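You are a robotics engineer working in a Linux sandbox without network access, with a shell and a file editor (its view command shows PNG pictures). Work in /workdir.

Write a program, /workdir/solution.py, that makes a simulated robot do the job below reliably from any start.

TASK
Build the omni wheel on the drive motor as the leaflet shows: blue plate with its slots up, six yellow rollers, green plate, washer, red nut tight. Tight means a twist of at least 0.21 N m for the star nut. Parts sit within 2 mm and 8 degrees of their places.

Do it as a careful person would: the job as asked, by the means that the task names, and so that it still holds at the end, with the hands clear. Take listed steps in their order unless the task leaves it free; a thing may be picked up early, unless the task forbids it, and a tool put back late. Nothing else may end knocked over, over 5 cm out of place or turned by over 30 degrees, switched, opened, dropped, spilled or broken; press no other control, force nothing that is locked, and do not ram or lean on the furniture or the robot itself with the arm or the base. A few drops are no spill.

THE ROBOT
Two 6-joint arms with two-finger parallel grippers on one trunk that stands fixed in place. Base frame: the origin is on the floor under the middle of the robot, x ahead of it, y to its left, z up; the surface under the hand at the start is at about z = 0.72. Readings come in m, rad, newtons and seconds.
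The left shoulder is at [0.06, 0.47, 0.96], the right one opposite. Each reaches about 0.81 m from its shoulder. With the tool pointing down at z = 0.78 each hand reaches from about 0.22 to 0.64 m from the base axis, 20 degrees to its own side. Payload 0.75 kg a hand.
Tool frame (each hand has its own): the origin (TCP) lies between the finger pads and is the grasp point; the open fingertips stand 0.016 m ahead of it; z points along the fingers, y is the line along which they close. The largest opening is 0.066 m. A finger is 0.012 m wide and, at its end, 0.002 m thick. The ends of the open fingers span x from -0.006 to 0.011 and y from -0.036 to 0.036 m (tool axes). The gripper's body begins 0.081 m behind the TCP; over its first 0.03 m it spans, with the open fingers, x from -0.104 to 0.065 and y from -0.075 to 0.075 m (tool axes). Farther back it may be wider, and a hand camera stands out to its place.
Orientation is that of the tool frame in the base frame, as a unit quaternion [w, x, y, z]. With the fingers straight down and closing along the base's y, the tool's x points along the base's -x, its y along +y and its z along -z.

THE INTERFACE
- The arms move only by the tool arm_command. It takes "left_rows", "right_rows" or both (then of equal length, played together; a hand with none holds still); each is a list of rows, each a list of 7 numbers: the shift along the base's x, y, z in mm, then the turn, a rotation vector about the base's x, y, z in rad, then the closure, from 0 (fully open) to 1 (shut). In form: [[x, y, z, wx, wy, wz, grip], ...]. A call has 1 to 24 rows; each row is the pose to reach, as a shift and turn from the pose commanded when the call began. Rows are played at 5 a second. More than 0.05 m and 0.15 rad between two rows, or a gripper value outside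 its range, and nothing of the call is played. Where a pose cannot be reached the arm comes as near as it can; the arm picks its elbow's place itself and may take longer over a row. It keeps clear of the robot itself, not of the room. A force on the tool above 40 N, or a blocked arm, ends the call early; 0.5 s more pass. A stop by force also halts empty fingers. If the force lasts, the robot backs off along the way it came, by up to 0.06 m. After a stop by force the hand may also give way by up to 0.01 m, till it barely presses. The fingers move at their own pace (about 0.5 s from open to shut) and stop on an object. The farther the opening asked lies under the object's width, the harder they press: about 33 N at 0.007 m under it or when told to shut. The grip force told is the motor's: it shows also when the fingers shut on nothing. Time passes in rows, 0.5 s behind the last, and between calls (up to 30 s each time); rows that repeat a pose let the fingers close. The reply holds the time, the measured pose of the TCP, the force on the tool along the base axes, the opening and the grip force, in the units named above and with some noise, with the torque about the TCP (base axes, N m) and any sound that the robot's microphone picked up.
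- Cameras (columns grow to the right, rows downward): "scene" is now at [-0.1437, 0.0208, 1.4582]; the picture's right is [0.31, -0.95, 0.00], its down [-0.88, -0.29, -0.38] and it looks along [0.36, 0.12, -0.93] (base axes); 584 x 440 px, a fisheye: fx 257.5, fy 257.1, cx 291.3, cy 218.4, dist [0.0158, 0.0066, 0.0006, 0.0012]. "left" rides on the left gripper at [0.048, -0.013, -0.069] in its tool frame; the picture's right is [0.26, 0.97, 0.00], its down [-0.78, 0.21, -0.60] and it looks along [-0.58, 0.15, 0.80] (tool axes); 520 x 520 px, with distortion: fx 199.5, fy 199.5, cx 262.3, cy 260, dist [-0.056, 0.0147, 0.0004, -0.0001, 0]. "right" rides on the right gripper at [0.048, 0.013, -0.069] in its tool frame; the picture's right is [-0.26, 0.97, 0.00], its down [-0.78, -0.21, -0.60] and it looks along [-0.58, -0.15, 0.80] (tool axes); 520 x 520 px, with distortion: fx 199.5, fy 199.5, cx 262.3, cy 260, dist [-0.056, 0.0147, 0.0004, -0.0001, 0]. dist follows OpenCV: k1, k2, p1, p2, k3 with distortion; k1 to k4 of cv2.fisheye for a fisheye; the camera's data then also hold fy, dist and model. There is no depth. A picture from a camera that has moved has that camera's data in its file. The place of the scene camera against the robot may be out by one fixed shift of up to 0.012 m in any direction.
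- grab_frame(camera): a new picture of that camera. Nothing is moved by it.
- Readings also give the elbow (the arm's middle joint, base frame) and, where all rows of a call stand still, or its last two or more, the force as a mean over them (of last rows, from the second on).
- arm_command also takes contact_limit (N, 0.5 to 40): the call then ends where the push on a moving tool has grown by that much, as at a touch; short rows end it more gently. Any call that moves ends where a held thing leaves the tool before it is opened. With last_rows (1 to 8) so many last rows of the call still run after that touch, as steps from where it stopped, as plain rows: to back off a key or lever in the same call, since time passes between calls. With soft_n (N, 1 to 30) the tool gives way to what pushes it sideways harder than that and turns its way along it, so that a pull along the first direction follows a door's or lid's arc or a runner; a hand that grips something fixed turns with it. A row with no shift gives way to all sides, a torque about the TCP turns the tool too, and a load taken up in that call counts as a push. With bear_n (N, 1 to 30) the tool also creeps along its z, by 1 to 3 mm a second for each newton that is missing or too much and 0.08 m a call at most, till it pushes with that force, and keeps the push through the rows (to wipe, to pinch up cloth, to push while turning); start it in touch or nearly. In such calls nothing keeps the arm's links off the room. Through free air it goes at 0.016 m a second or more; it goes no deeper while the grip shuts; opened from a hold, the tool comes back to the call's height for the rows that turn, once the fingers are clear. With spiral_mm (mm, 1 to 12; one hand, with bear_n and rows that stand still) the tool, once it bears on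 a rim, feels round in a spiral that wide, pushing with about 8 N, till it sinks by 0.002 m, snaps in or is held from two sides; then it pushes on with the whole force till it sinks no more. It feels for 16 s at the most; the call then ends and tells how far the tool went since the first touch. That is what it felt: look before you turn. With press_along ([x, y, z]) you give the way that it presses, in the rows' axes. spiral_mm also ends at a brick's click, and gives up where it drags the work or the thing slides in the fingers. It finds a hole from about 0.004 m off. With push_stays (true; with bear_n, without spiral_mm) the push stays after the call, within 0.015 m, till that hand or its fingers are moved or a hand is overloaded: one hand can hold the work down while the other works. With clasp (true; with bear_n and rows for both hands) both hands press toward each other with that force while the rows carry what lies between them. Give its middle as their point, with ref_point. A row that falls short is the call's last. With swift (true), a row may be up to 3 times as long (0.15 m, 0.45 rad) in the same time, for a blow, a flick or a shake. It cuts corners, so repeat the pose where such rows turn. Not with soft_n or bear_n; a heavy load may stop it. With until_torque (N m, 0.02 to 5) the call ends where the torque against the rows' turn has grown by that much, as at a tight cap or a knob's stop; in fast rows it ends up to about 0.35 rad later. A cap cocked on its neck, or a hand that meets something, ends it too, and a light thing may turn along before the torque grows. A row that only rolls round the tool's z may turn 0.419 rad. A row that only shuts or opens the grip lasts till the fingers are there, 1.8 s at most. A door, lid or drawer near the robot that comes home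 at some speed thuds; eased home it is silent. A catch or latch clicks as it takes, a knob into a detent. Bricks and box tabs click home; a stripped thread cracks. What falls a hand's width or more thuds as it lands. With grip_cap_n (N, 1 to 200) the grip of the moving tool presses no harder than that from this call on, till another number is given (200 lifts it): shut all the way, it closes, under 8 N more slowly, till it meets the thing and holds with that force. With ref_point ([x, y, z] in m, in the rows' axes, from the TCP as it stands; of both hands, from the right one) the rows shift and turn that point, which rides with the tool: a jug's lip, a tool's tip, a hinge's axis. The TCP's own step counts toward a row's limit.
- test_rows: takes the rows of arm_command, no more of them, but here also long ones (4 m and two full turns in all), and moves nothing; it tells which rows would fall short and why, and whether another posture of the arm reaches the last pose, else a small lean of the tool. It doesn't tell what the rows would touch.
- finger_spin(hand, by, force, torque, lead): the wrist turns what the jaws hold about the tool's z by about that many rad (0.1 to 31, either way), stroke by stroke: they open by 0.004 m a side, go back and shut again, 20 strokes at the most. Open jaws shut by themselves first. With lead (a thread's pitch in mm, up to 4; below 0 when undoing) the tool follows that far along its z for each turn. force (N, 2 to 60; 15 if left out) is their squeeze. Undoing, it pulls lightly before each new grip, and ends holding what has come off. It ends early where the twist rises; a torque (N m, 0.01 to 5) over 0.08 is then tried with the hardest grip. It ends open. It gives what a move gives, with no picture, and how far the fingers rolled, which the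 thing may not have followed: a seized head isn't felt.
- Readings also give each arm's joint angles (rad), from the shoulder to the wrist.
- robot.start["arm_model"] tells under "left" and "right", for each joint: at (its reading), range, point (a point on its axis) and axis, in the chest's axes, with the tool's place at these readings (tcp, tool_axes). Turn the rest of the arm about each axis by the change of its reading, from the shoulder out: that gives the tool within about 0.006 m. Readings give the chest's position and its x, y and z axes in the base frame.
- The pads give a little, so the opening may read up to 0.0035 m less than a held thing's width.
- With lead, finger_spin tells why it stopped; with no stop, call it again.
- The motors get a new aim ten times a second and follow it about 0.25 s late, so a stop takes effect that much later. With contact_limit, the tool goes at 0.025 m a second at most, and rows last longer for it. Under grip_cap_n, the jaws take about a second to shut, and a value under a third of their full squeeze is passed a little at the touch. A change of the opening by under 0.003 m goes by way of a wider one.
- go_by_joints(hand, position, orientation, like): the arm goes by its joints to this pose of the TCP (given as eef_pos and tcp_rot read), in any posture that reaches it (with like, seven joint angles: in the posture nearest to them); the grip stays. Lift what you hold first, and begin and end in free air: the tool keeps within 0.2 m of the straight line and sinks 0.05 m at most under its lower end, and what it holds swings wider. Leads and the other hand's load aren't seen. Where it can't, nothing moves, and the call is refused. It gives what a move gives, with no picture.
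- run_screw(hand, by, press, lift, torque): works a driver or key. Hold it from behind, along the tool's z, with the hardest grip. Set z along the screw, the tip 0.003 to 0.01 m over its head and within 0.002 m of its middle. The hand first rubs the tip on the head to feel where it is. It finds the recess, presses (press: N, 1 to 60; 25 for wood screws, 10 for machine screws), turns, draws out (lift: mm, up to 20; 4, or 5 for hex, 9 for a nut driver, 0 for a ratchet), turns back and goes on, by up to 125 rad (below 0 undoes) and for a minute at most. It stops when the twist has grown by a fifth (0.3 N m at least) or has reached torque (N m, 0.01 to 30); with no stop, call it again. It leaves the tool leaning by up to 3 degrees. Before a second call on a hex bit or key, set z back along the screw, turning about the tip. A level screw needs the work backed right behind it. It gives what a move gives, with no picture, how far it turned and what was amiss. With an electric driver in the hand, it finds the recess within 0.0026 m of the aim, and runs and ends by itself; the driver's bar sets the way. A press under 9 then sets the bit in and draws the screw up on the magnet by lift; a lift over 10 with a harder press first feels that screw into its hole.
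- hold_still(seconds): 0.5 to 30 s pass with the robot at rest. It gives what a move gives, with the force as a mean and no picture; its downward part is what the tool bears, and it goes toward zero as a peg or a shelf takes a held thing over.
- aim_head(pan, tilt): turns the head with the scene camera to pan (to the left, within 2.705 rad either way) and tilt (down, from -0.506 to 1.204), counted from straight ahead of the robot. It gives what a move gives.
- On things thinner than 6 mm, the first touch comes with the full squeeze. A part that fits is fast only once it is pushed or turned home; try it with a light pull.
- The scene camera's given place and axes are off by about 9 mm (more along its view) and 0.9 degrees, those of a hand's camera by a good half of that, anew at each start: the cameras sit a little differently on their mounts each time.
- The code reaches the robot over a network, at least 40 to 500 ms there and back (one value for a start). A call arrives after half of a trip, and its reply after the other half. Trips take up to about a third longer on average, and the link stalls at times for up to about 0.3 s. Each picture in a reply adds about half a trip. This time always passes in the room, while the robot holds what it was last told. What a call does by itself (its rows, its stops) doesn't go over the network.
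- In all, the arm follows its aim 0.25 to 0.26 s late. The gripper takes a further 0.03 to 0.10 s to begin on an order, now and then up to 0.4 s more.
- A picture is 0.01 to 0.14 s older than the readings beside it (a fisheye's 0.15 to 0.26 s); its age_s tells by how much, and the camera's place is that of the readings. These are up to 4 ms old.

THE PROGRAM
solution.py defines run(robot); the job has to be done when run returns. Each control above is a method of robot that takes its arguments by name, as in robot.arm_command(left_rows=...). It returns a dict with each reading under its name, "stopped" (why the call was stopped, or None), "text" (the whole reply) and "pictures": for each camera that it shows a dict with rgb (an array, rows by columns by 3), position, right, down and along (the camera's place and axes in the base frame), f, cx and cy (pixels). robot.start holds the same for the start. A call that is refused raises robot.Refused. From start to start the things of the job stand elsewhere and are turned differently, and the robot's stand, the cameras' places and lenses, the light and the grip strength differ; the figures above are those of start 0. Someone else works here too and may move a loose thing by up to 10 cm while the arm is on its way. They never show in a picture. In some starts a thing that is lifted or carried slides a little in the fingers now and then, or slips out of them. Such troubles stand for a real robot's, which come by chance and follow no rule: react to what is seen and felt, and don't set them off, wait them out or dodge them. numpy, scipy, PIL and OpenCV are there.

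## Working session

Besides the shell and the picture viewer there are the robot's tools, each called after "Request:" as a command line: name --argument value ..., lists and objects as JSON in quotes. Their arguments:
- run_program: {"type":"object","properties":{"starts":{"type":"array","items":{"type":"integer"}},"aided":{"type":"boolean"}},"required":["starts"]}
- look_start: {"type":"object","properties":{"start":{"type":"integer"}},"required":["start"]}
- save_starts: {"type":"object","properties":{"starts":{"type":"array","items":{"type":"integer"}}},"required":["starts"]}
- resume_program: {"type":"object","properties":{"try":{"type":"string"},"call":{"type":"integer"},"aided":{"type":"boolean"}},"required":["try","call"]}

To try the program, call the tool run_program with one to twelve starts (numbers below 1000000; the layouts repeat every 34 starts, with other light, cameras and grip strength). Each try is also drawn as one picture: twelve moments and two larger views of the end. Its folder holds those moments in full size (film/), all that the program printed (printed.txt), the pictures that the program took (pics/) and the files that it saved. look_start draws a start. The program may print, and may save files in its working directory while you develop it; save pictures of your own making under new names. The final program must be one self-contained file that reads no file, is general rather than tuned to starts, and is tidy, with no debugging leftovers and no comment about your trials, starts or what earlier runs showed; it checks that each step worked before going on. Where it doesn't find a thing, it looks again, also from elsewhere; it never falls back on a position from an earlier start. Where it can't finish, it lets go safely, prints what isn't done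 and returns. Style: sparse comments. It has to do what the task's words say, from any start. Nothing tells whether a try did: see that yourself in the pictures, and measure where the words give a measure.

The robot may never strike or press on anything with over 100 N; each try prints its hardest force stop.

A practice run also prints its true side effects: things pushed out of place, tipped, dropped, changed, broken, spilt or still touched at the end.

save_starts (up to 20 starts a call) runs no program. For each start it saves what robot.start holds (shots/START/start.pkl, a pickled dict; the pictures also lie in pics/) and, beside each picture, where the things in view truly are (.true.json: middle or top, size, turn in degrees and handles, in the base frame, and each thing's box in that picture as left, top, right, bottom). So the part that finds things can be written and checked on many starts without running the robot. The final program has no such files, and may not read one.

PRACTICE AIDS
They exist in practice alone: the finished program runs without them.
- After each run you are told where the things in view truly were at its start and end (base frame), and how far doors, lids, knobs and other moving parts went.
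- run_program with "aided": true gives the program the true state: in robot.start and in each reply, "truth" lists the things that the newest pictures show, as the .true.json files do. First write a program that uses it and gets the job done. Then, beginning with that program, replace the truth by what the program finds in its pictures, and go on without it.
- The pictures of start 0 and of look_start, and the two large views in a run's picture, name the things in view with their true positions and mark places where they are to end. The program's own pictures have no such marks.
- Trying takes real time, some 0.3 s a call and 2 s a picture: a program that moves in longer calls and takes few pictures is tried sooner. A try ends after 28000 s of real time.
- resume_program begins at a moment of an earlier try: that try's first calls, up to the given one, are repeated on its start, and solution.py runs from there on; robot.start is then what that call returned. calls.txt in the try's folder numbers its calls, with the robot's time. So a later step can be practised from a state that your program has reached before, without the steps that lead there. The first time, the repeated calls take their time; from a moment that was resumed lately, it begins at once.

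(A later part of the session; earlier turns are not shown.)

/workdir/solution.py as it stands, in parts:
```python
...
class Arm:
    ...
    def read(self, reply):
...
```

View /workdir/tmp/c.png

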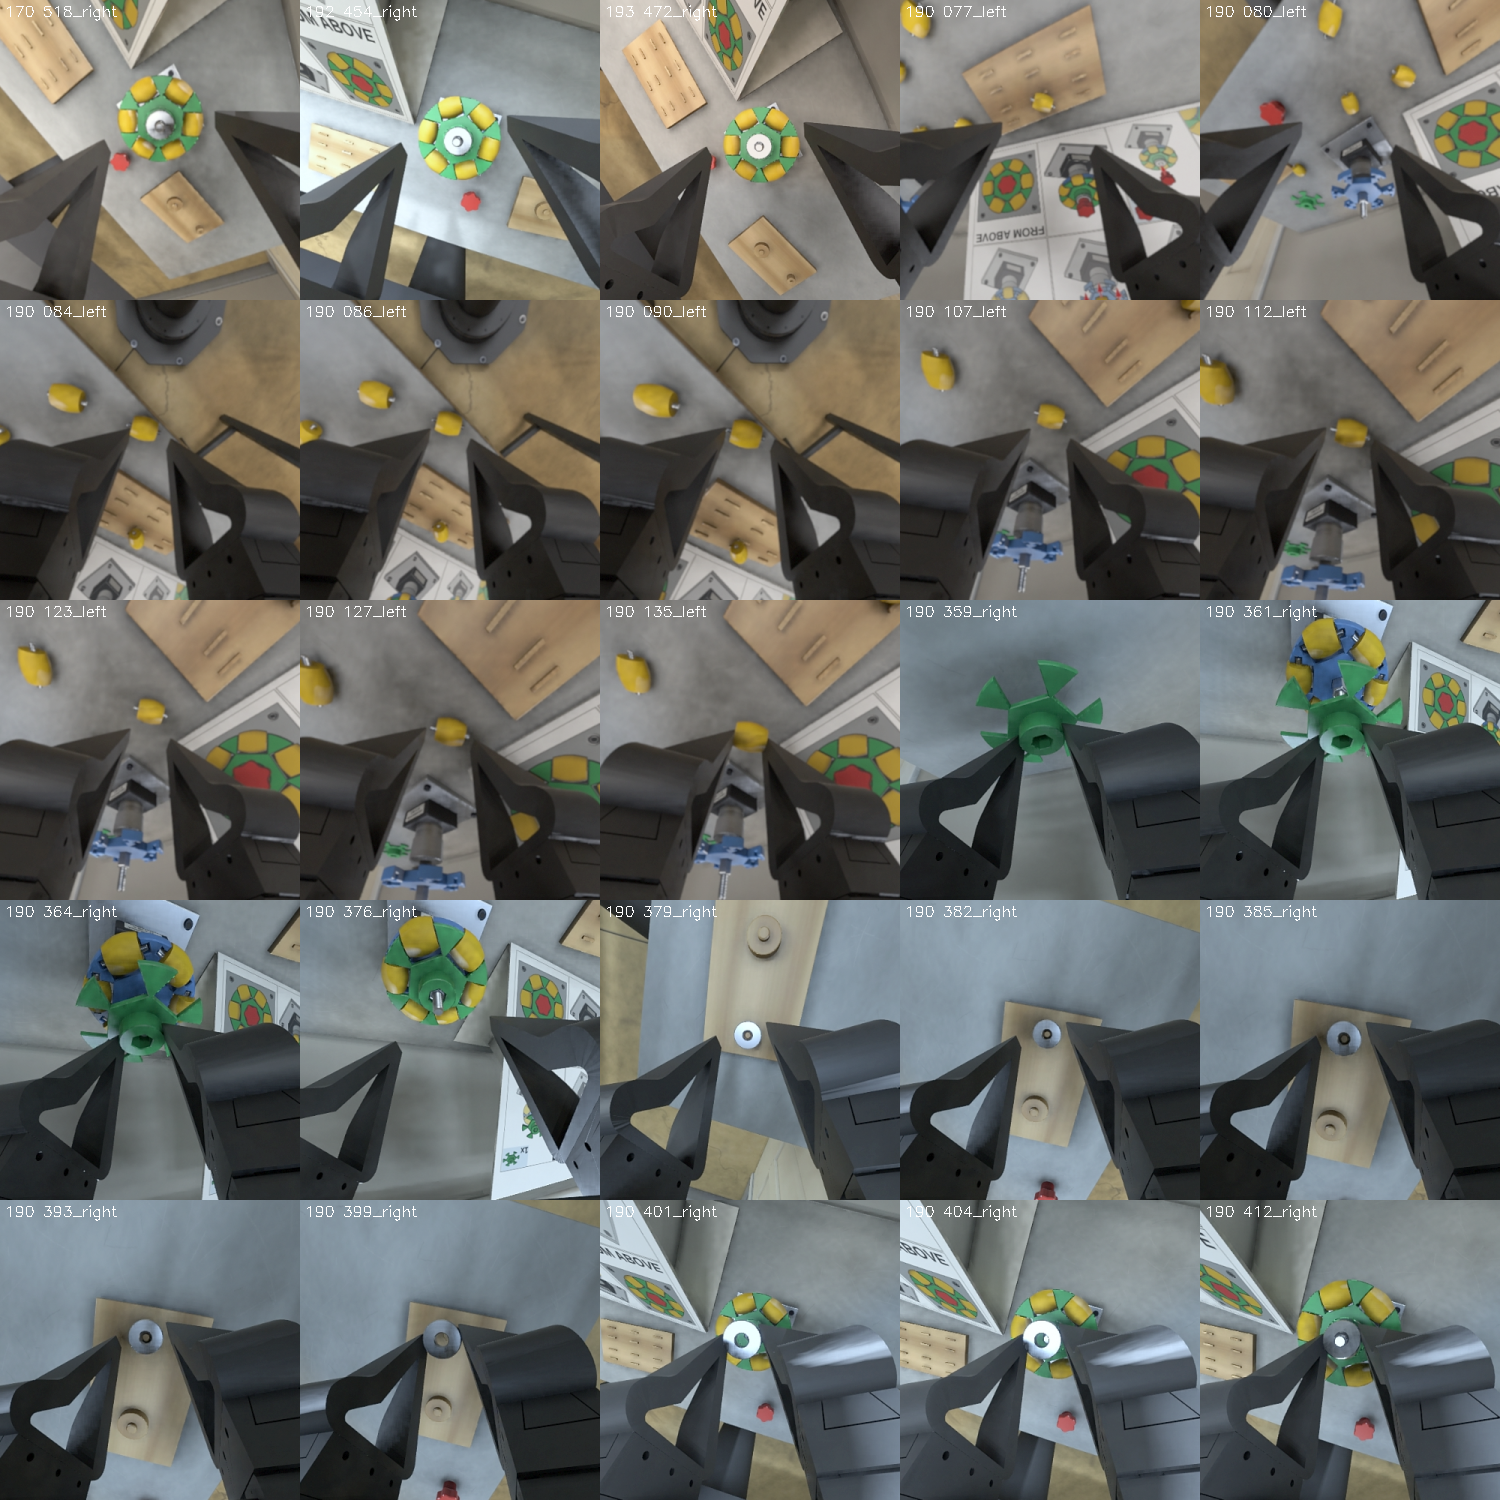

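```bash
cd /workdir && for d in runs/036_* runs/037_*; do echo -n "$d: "; grep hold_still $d/calls.txt | awk '{printf "%s ", $1}'; echo " scenes: $(ls $d/pics/*scene.png | wc -l)"; done; tail -62 runs/037_start190/calls.txt | awk '{printf "%s %.1f %s; ", $1, $2-p, substr($4,1,4); p=$2}'
```

```text
runs/036_start170: 239 267 272 311 330 364 630  scenes: 4
runs/036_start171: 208 258 321 750  scenes: 2
runs/036_start205: 44 58 190 343 364 430 829  scenes: 2
runs/036_start239: 31 50 64 78 361 453 812  scenes: 2
runs/037_start182: 563  scenes: 2
runs/037_start183: 524  scenes: 2
runs/037_start184: 312 609  scenes: 2
runs/037_start185: 304 321 339 354 362 373 399 427 713  scenes: 2
runs/037_start186: 137 245 379 600  scenes: 2
runs/037_start187: 116 156 322 464 631  scenes: 2
runs/037_start188: 86 580  scenes: 2
runs/037_start189: 203 298 666  scenes: 2
runs/037_start190: 77 94 366 687  scenes: 2
runs/037_start191: 431 616  scenes: 2
runs/037_start192: 66 283 596  scenes: 2
runs/037_start193: 343 350 601  scenes: 2
628 1060.8 arm_; 629 1.9 arm_; 630 2.0 arm_; 631 1.9 arm_; 632 2.0 arm_; 633 1.8 arm_; 634 1.1 arm_; 635 2.5 arm_; 636 0.3 grab; 637 1.5 arm_; 638 1.1 arm_; 639 1.3 arm_; 640 2.0 arm_; 641 1.6 arm_; 642 2.0 arm_; 643 1.9 arm_; 644 1.9 arm_; 645 1.9 arm_; 646 2.0 arm_; 647 1.9 arm_; 648 1.3 arm_; 649 2.8 arm_; 650 0.2 grab; 651 1.7 arm_; 652 2.0 arm_; 653 1.5 arm_; 654 1.9 arm_; 655 2.0 arm_; 656 2.0 arm_; 657 1.9 arm_; 658 2.0 arm_; 659 1.7 arm_; 660 1.4 arm_; 661 2.5 arm_; 662 0.2 grab; 663 1.7 arm_; 664 2.0 arm_; 665 1.6 arm_; 666 1.9 arm_; 667 2.0 arm_; 668 1.9 arm_; 669 2.0 arm_; 670 1.9 arm_; 671 2.0 arm_; 672 1.3 arm_; 673 2.7 arm_; 674 0.3 grab; 675 1.5 arm_; 676 1.1 arm_; 677 1.4 arm_; 678 1.9 arm_; 679 1.6 arm_; 680 1.9 arm_; 681 1.9 arm_; 682 2.0 arm_; 683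 1.5 arm_; 684 1.6 arm_; 685 1.5 arm_; 686 1.4 arm_; 687 1.2 hold; 688 2.2 arm_; 689 4.6 arm_; 
```

```bash
cd /workdir && cmp solution.py tmp/solution_036.py && printf 'def run(robot):\n    print(robot.start["stopped"])\n    print(robot.start["text"][:1200])\n' > solution.py
```

```text
(no output)
```

Request:
resume_program --try "037_start190" --call 76

```text
start 190: the program ran to its end; ended at 161 s after 0 calls; force stops 1, the hardest at 40 N; side effects: ow roller4 is still touched; picture: runs/038_start190/film.png
truly, at the start (base frame, m): slotted plate middle [0.418, -0.165, 0.742], turned -73.0 degrees; wheel roller middle [0.426, 0.122, 0.73], turned 32.0 degrees; wheel roller middle [0.426, 0.241, 0.74], turned -126.0 degrees; wheel roller middle [0.416, 0.052, 0.73], turned -13.0 degrees; wheel roller middle [0.313, 0.145, 0.731], turned 120.0 degrees; wheel roller middle [0.464, -0.102, 0.73], turned 174.0 degrees; wheel roller middle [0.338, 0.085, 0.73], turned -61.0 degrees; cover plate middle [0.56, -0.184, 0.728], turned 122.0 degrees; thick washer middle [0.428, -0.25, 0.741], turned -83.0 degrees; star nut middle [0.364, -0.038, 0.732], turned 66.0 degrees; roller holder middle [0.404, 0.239, 0.726], turned -85.0 degrees; plate holder middle [0.422, -0.195, 0.731], turned -83.0 degrees; wheel leaflet middle [0.578, 0.308, 0.853], turned -93.0 degrees
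truly, at the end (base frame, m): slotted plate middle [0.5, 0.015, 0.805], turned 30.0 degrees; wheel roller middle [0.426, 0.122, 0.73], turned 32.0 degrees; wheel roller middle [0.426, 0.241, 0.74], turned -126.0 degrees; wheel roller middle [0.416, 0.052, 0.73], turned -13.0 degrees; wheel roller middle [0.314, 0.148, 0.73], turned 121.0 degrees; wheel roller middle [0.464, -0.103, 0.73], turned 174.0 degrees; wheel roller middle [0.338, 0.085, 0.73], turned -61.0 degrees; cover plate middle [0.56, -0.184, 0.728], turned 122.0 degrees; thick washer middle [0.428, -0.25, 0.741], turned -83.0 degrees; star nut middle [0.364, -0.038, 0.732], turned 66.0 degrees; roller holder middle [0.404, 0.239, 0.726], turned -85.0 degrees; wheel leaflet middle [0.578, 0.308, 0.853], turned -93.0 degrees; plate holder middle [0.422, -0.196, 0.731], turned -83.0 degrees
stopped in row 1 (left hand): the force on the tool passed its limit at 40 N (the readings are from after the stop); the commanded pose is now the measured one
clock: 161.0
left_eef_pos: [0.3168, 0.1445, 0.7484]
left_tcp_rot: [-0.053, -0.242, 0.968, -0.024]
left_wrist_force: [0.4, 0.8, 1.9]
left_mean force: [-3.62, 2.51, 7.12]
left_ft_torque: [0.08, 0.15, -0.04]
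left_opening: 0.021
left_grip_force: 26.7
left_joint angles: [0.846, 0.602, 0.0, 1.826, 0.178, 0.728, 1.203]
left_elbow: [0.2043, 0.3055, 1.1725]
right_eef_pos: [0.2705, -0.4706, 1.0003]
right_tcp_rot: [-0.002, 0.003, 1.0, 0.001]
right_wrist_force: [1.1, -0.4, -0.4]
right_mean force: [0.55, 0.12, -0.82]
right_ft_torque: [0.02, 0.01, 0.07]
right_opening: 0.0656
right_grip_force: 0.1
right_joint angles: [-0.005, -0.473, 0.0, 2.225, 0.002, 1.395, -0.002]
right_elbow: [-0.0251, -0.4683, 1.2536]
left joints allow a turn about the tool's z of: [4.189, -1.745]
chest position: [-0.0001, 0.0, 0.96]
chest axes: [[1.0, 0.0, 0.0], [0.0, 1.0, 0.0], [0.0, 0.0, 1.0]]
head pan, tilt: [0.0, 0.902]
stops so far: 1, the hardest at 40 N
stopped in row 1 (left hand): the force on the tool passed its limit at 40 N (the readings are from after the stop); the commanded pose is now the measured one
```

Request:
resume_program --try "037_start190" --call 75

```text
start 190: the program ran to its end; ended at 160 s after 0 calls; force stops 0; side effects: ow roller4 is still touched; picture: runs/039_start190/film.png
truly, at the start (base frame, m): slotted plate middle [0.418, -0.165, 0.742], turned -73.0 degrees; wheel roller middle [0.426, 0.122, 0.73], turned 32.0 degrees; wheel roller middle [0.426, 0.241, 0.74], turned -126.0 degrees; wheel roller middle [0.416, 0.052, 0.73], turned -13.0 degrees; wheel roller middle [0.313, 0.145, 0.731], turned 120.0 degrees; wheel roller middle [0.464, -0.102, 0.73], turned 174.0 degrees; wheel roller middle [0.338, 0.085, 0.73], turned -61.0 degrees; cover plate middle [0.56, -0.184, 0.728], turned 122.0 degrees; thick washer middle [0.428, -0.25, 0.741], turned -83.0 degrees; star nut middle [0.364, -0.038, 0.732], turned 66.0 degrees; roller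 holder middle [0.404, 0.239, 0.726], turned -85.0 degrees; plate holder middle [0.422, -0.195, 0.731], turned -83.0 degrees; wheel leaflet middle [0.578, 0.308, 0.853], turned -93.0 degrees
truly, at the end (base frame, m): slotted plate middle [0.5, 0.015, 0.805], turned 30.0 degrees; wheel roller middle [0.426, 0.122, 0.73], turned 32.0 degrees; wheel roller middle [0.426, 0.241, 0.74], turned -126.0 degrees; wheel roller middle [0.416, 0.052, 0.73], turned -13.0 degrees; wheel roller middle [0.315, 0.146, 0.73], turned 120.0 degrees; wheel roller middle [0.464, -0.103, 0.73], turned 174.0 degrees; wheel roller middle [0.338, 0.085, 0.73], turned -61.0 degrees; cover plate middle [0.56, -0.184, 0.728], turned 122.0 degrees; thick washer middle [0.428, -0.25, 0.741], turned -83.0 degrees; star nut middle [0.364, -0.038, 0.732], turned 66.0 degrees; roller holder middle [0.404, 0.239, 0.726], turned -85.0 degrees; wheel leaflet middle [0.578, 0.308, 0.853], turned -93.0 degrees; plate holder middle [0.422, -0.196, 0.731], turned -83.0 degrees
None
clock: 160.0
left_eef_pos: [0.3171, 0.143, 0.7476]
left_tcp_rot: [-0.051, -0.242, 0.969, -0.027]
left_wrist_force: [-2.5, 2.7, 3.8]
left_ft_torque: [0.04, 0.04, 0.02]
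left_opening: 0.0281
left_grip_force: 0.6
left_joint angles: [0.848, 0.604, 0.0, 1.826, 0.178, 0.719, 1.203]
left_elbow: [0.2034, 0.3051, 1.1713]
right_eef_pos: [0.2705, -0.4706, 1.0001]
right_tcp_rot: [-0.002, 0.002, 1.0, 0.001]
right_wrist_force: [0.9, -0.1, -0.6]
right_ft_torque: [0.03, -0.03, 0.02]
right_opening: 0.0653
right_grip_force: 0.0
right_joint angles: [-0.005, -0.473, 0.0, 2.225, 0.002, 1.393, -0.002]
right_elbow: [-0.0267, -0.47, 1.2554]
left joints allow a turn about the tool's z of: [4.189, -1.745]
chest position: [-0.0001, 0.0, 0.96]
chest axes: [[1.0, 0.0, 0.0], [0.0, 1.0, 0.0], [0.0, 0.0, 1.0]]
head pan, tilt: [0.0, 0.902]
```

```bash
cd /workdir && cp tmp/solution_036.py solution.py && wc -l solution.py; sed -n 200,292p src/e_arm.py
```

```text
2455 solution.py
            h = np.eye(12)[j] + side * np.eye(12)[6 + j]
            gain = self.doubt @ h / (h @ self.doubt @ h + 0.0009 ** 2)
            self.play += gain * (slack - side * self.play[6 + j])
            self.play[:6] = np.clip(self.play[:6], -0.012, 0.012)
            self.play[6:] = np.clip(self.play[6:], 0.3 * self.PLAY, 2 * self.PLAY)
            self.doubt -= np.outer(gain, h @ self.doubt)

    def lead(self, path):
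        """The aims that take the joints through these angles, and the way that each is led last."""
        last, way, aims = self.q, np.zeros(6), []
        for q in path:
            way = np.where(np.abs(q - last) > 2e-4, np.sign(q - last), way)
            if not aims:
                aims.append(last + self.middle(last) + self.play[6:] * way)
            aims.append(q + self.middle(q) + self.play[6:] * way)
            last = q
        return aims, way

    def follow(self, path, free=True, settle=0, **options):
        """Takes the joints through these angles; free says that nothing is touched on the way."""
        if self.adrift:
            self.pin(self.q)
        before, (aims, way) = self.q, self.lead(path)
        self.send(aims + aims[-1:] * settle, **options)
        L("follow", self, path[-1])
        if free:
            self.confirm(path[-1], 14 * MM)
            self.learn(before, way)

    def angles(self, T):
        q = self.true.ik(T)
        if self.chain.ease(q) < -0.1:
            raise Interrupted("out of reach")
        return q

    def glide(self, *poses, pace=0.008, turn=0.06, free=True, **options):
        """Goes along straight lines through these true poses of the tool."""
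        path = []
        for A, B in zip((self.tool(),) + poses, poses):
            d = gap(A, B)
            n = 1 + int(max(np.linalg.norm(d[:3]) / pace, np.linalg.norm(d[3:]) / turn))
            path += [self.angles(nudged(A, d * (i + 1) / n)) for i in range(n)]
        self.follow(path, free, **options)

    def slide(self, goal, point, lax=0.06, free=True):
        """Takes a point of the tool to the goal without commanding a turn, which is the most exact way.

        The higher lax is, the greater a miss is put up with rather than turning a joint back."""
        if self.adrift:
            self.pin(self.q)
        step, start = goal - apply(self.tool(), point), self.chain.fk(self.sent)
        aim = self.chain.ik(shifted(start, step))
        if aim is None:
            raise Interrupted("out of reach")
        q = self.q + aim - self.sent
        end = self.true.fk(q)
        J = lever(end[:3, 3], apply(end, point)) @ self.true.jacobian(q)
        miss = np.r_[apply(end, point) - goal, 0, 0, 0]
        per_shift = np.linalg.inv(self.chain.jacobian(aim))[:, :3]
        slack, load = aim - self.q - self.middle(q), self.sent - self.q - self.middle(self.q)
        low, high = np.minimum(-self.play[6:], load), np.maximum(self.play[6:], load)
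        grid, extra = np.mgrid[-1:1:21j, -1:1:21j, -1:1:21j].reshape(3, -1).T * [2.5, 8, 5] @ rz(q[0]).T * MM, 0
        for scale in (1, 0.2, 0.04):
            extras = extra + scale * grid
            pull = slack + extras @ per_shift.T
            moved = pull - np.clip(pull, low, high)
            off = (miss + (self.q + moved - q) @ J.T) * [1, 1, 0.5, 0.02, 0.02, 0.02]
            best = np.argmin((off ** 2).sum(1) + ((lax * extras) ** 2).sum(1))
            extra = extras[best]
        aim, before = self.chain.ik(shifted(start, step + extra)), self.q
        if aim is None:
            raise Interrupted("out of reach")
        n = 1 + int(np.linalg.norm(step) / 0.004)
        self.play_rows(np.outer(np.minimum(np.arange(1, n + 2) / n, 1), np.r_[step + extra, 0, 0, 0]))
        self.sent = aim
        L("slide", self, before, moved[best], step, extra, apply(self.tool(), point) - goal)
        if free:
            self.confirm(before + moved[best], 7.5 * MM)
            self.learn(before, np.sign(moved[best]))

    def slant(self, T):
        """The drift per height of a descent to T that leaves the most room for correcting it.

        Neither the shoulder nor the elbow should have to turn back on the way."""
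        q = self.angles(T)
        rates = np.linalg.inv(self.true.jacobian(q))[1:3, :3]
        outward = flat(q[0])
        bounds = (rates @ UP) / (rates @ outward)
        drift = (max([-0.3, *bounds[bounds < 0]]) + min([0.3, *bounds[bounds >= 0]])) / 2
        return -outward * np.clip(drift, -0.12, 0.12)

    def land(self, aim, point, gate, look, within):
        """Comes down till a point of the tool is where it would be at the pose aim().
```

```bash
cd /workdir && python3 - <<'E'
import cv2, numpy as np, glob
t=[]
for d in sorted(glob.glob('runs/03[67]_*')):
    calls=[l.split() for l in open(d+'/calls.txt')]
    pics=sorted(p for p in glob.glob(d+'/pics/*.png') if '/000_' not in p)
    k=0
    for c in calls[:-4]:
        if c[3]=='grab_frame': k+=1
        if c[3]=='hold_still':
            p=pics[k-1]
            im=cv2.resize(cv2.imread(p)[90:350,130:390],(200,200),interpolation=cv2.INTER_AREA)
            im=(255*(im/255.)**0.75).astype(np.uint8)
            cv2.putText(im,d[-3:]+' '+p.split('/')[-1][:-4],(4,14),0,0.45,(255,255,255),1); t.append(im)
print(len(t))
while len(t)%8: t.append(0*t[0])
cv2.imwrite('tmp/c.png',np.vstack([np.hstack(t[i:i+8]) for i in range(0,len(t),8)]))
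t=[]
for d,a,b in (('036_start170',252,373),('037_start185',318,470)):
    for p in sorted(glob.glob(f'runs/{d}/pics/*t.png')):
        if a<=int(p.split('/')[-1][:3])<=b:
            im=cv2.resize(cv2.imread(p)[50:390,90:430],(170,170),interpolation=cv2.INTER_AREA)
            im=(255*(im/255.)**0.75).astype(np.uint8)
            cv2.putText(im,d[-3:]+' '+p.split('/')[-1][:-4],(4,14),0,0.4,(255,255,255),1); t.append(im)
    while len(t)%10: t.append(0*t[0])
cv2.imwrite('tmp/d.png',np.vstack([np.hstack(t[i:i+10]) for i in range(0,len(t),10)]))
E
```

```text
48
```

View /workdir/tmp/c.png

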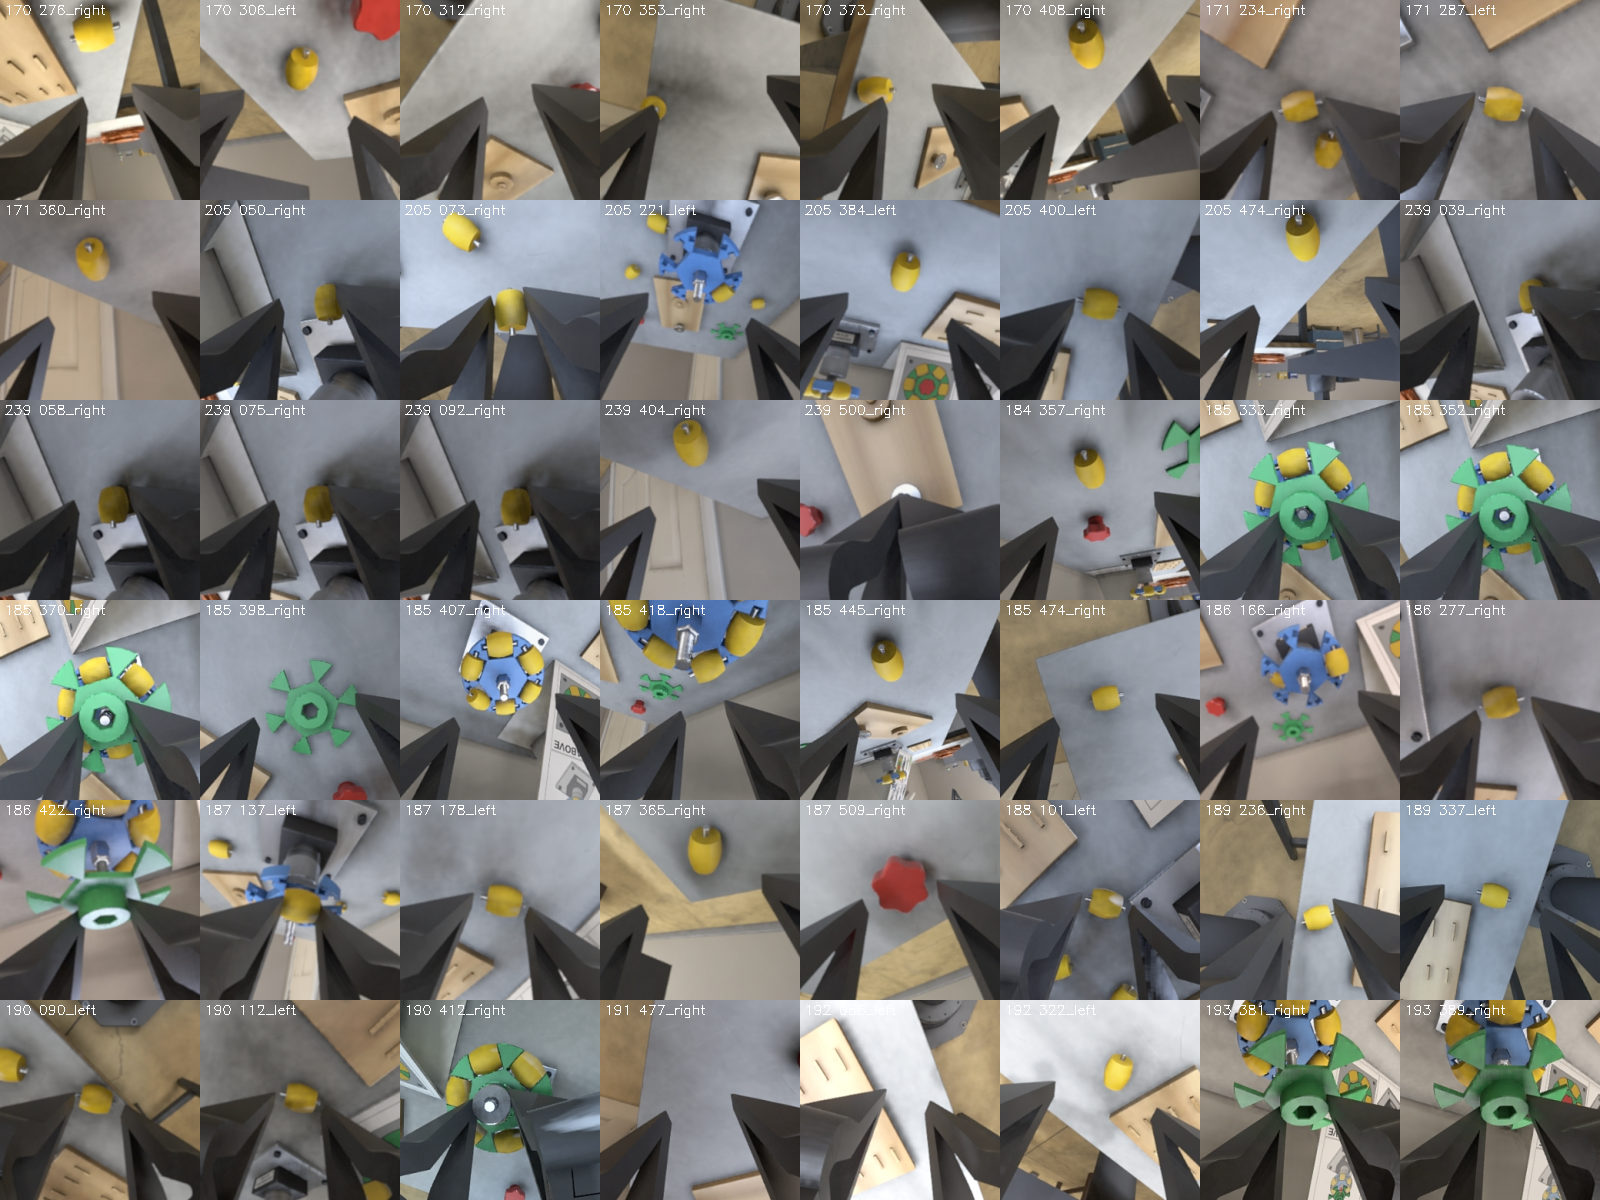

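View /workdir/tmp/d.png

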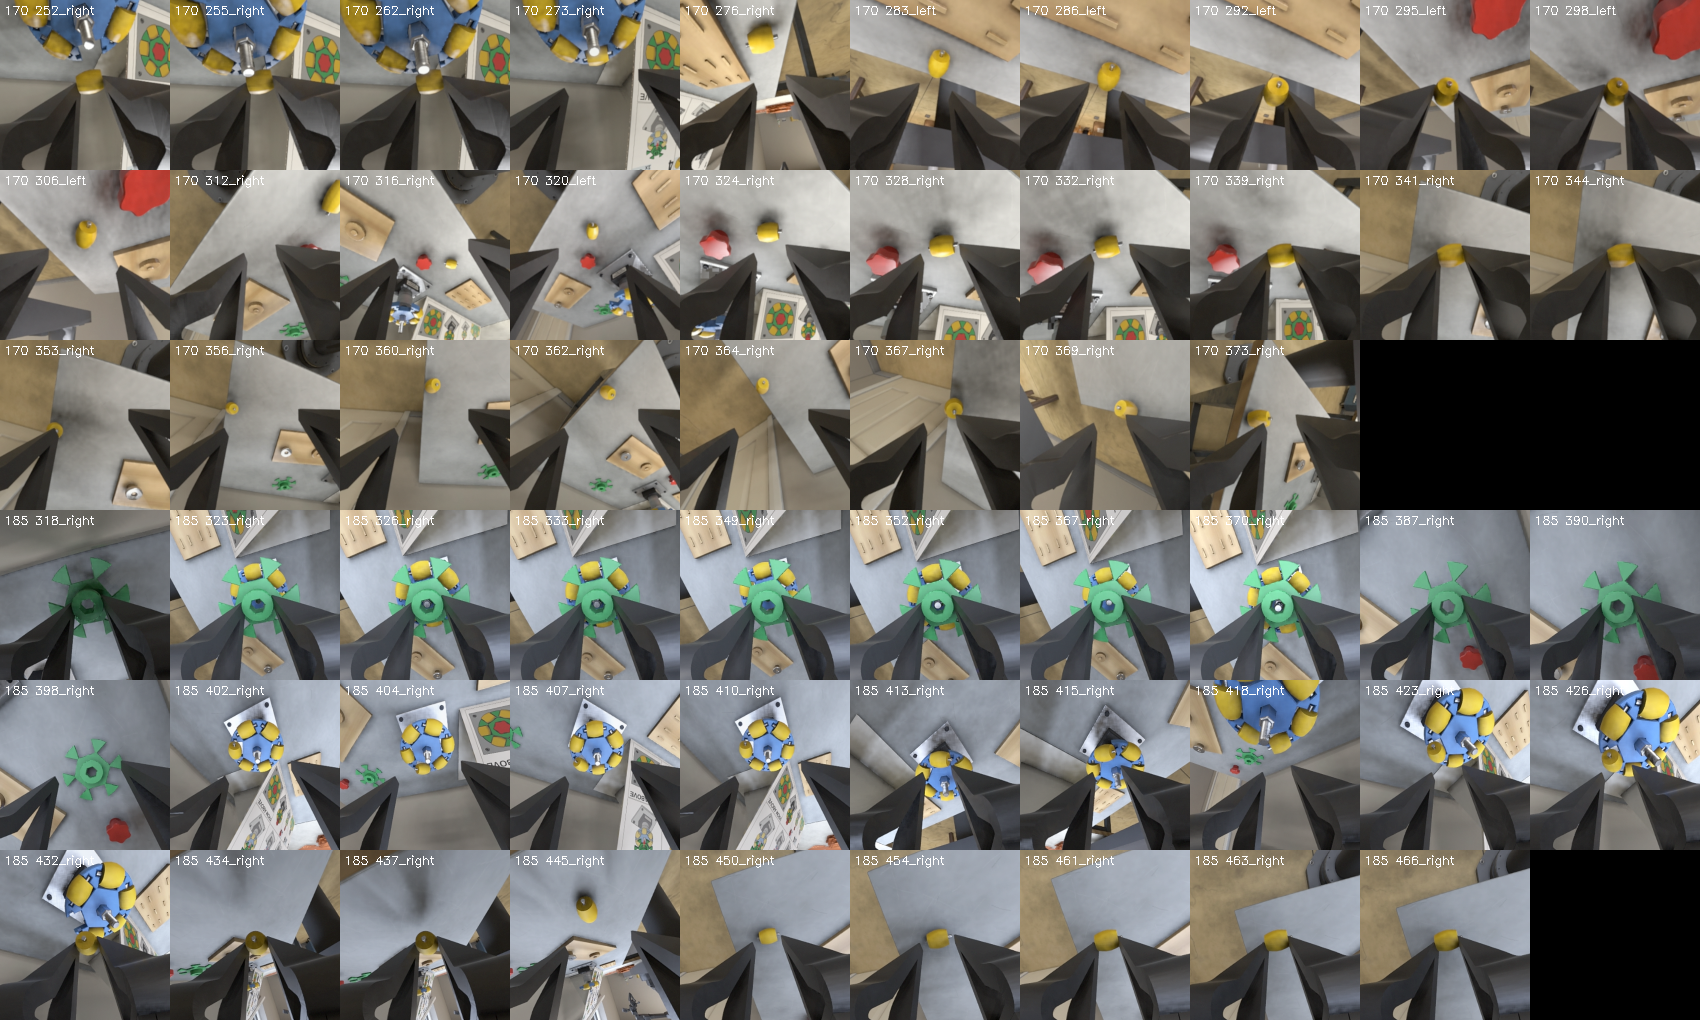

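```bash
cd /workdir && cmp solution.py runs/037_start193/solution.py && echo same-as-tested && python3 -c "import ast;ast.parse(open('solution.py').read())" && grep -n "^import\|^from" solution.py; grep -n "open(\|truth\|pickle\|imwrite\| L(\|print(" solution.py; head -12 solution.py; tail -12 solution.py
```

```text
same-as-tested
2:import copy
3:from collections import defaultdict
4:from contextlib import suppress
5:from itertools import islice, product
7:import cv2
8:import numpy as np
9:from scipy import ndimage
10:from scipy.optimize import linear_sum_assignment
11:from scipy.spatial import ConvexHull
12:from scipy.spatial.transform import Rotation
2450:        print(f"Giving up: {reason}.")
2454:        print(f"The hands are not clear: {reason}.")
2455:    print("The wheel is built and its nut is tight." if job.tight else f"Not done: {job.undone()}.")
"""Builds the omni wheel on the drive motor: blue plate, six rollers, green plate, washer, nut."""
import copy
from collections import defaultdict
from contextlib import suppress
from itertools import islice, product

import cv2
import numpy as np
from scipy import ndimage
from scipy.optimize import linear_sum_assignment
from scipy.spatial import ConvexHull
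from scipy.spatial.transform import Rotation

def run(robot):
    job = Job(robot)
    try:
        job.build()
    except Exception as reason:
        print(f"Giving up: {reason}.")
    try:
        job.persist(job.withdraw)
    except Exception as reason:
        print(f"The hands are not clear: {reason}.")
    print("The wheel is built and its nut is tight." if job.tight else f"Not done: {job.undone()}.")
```

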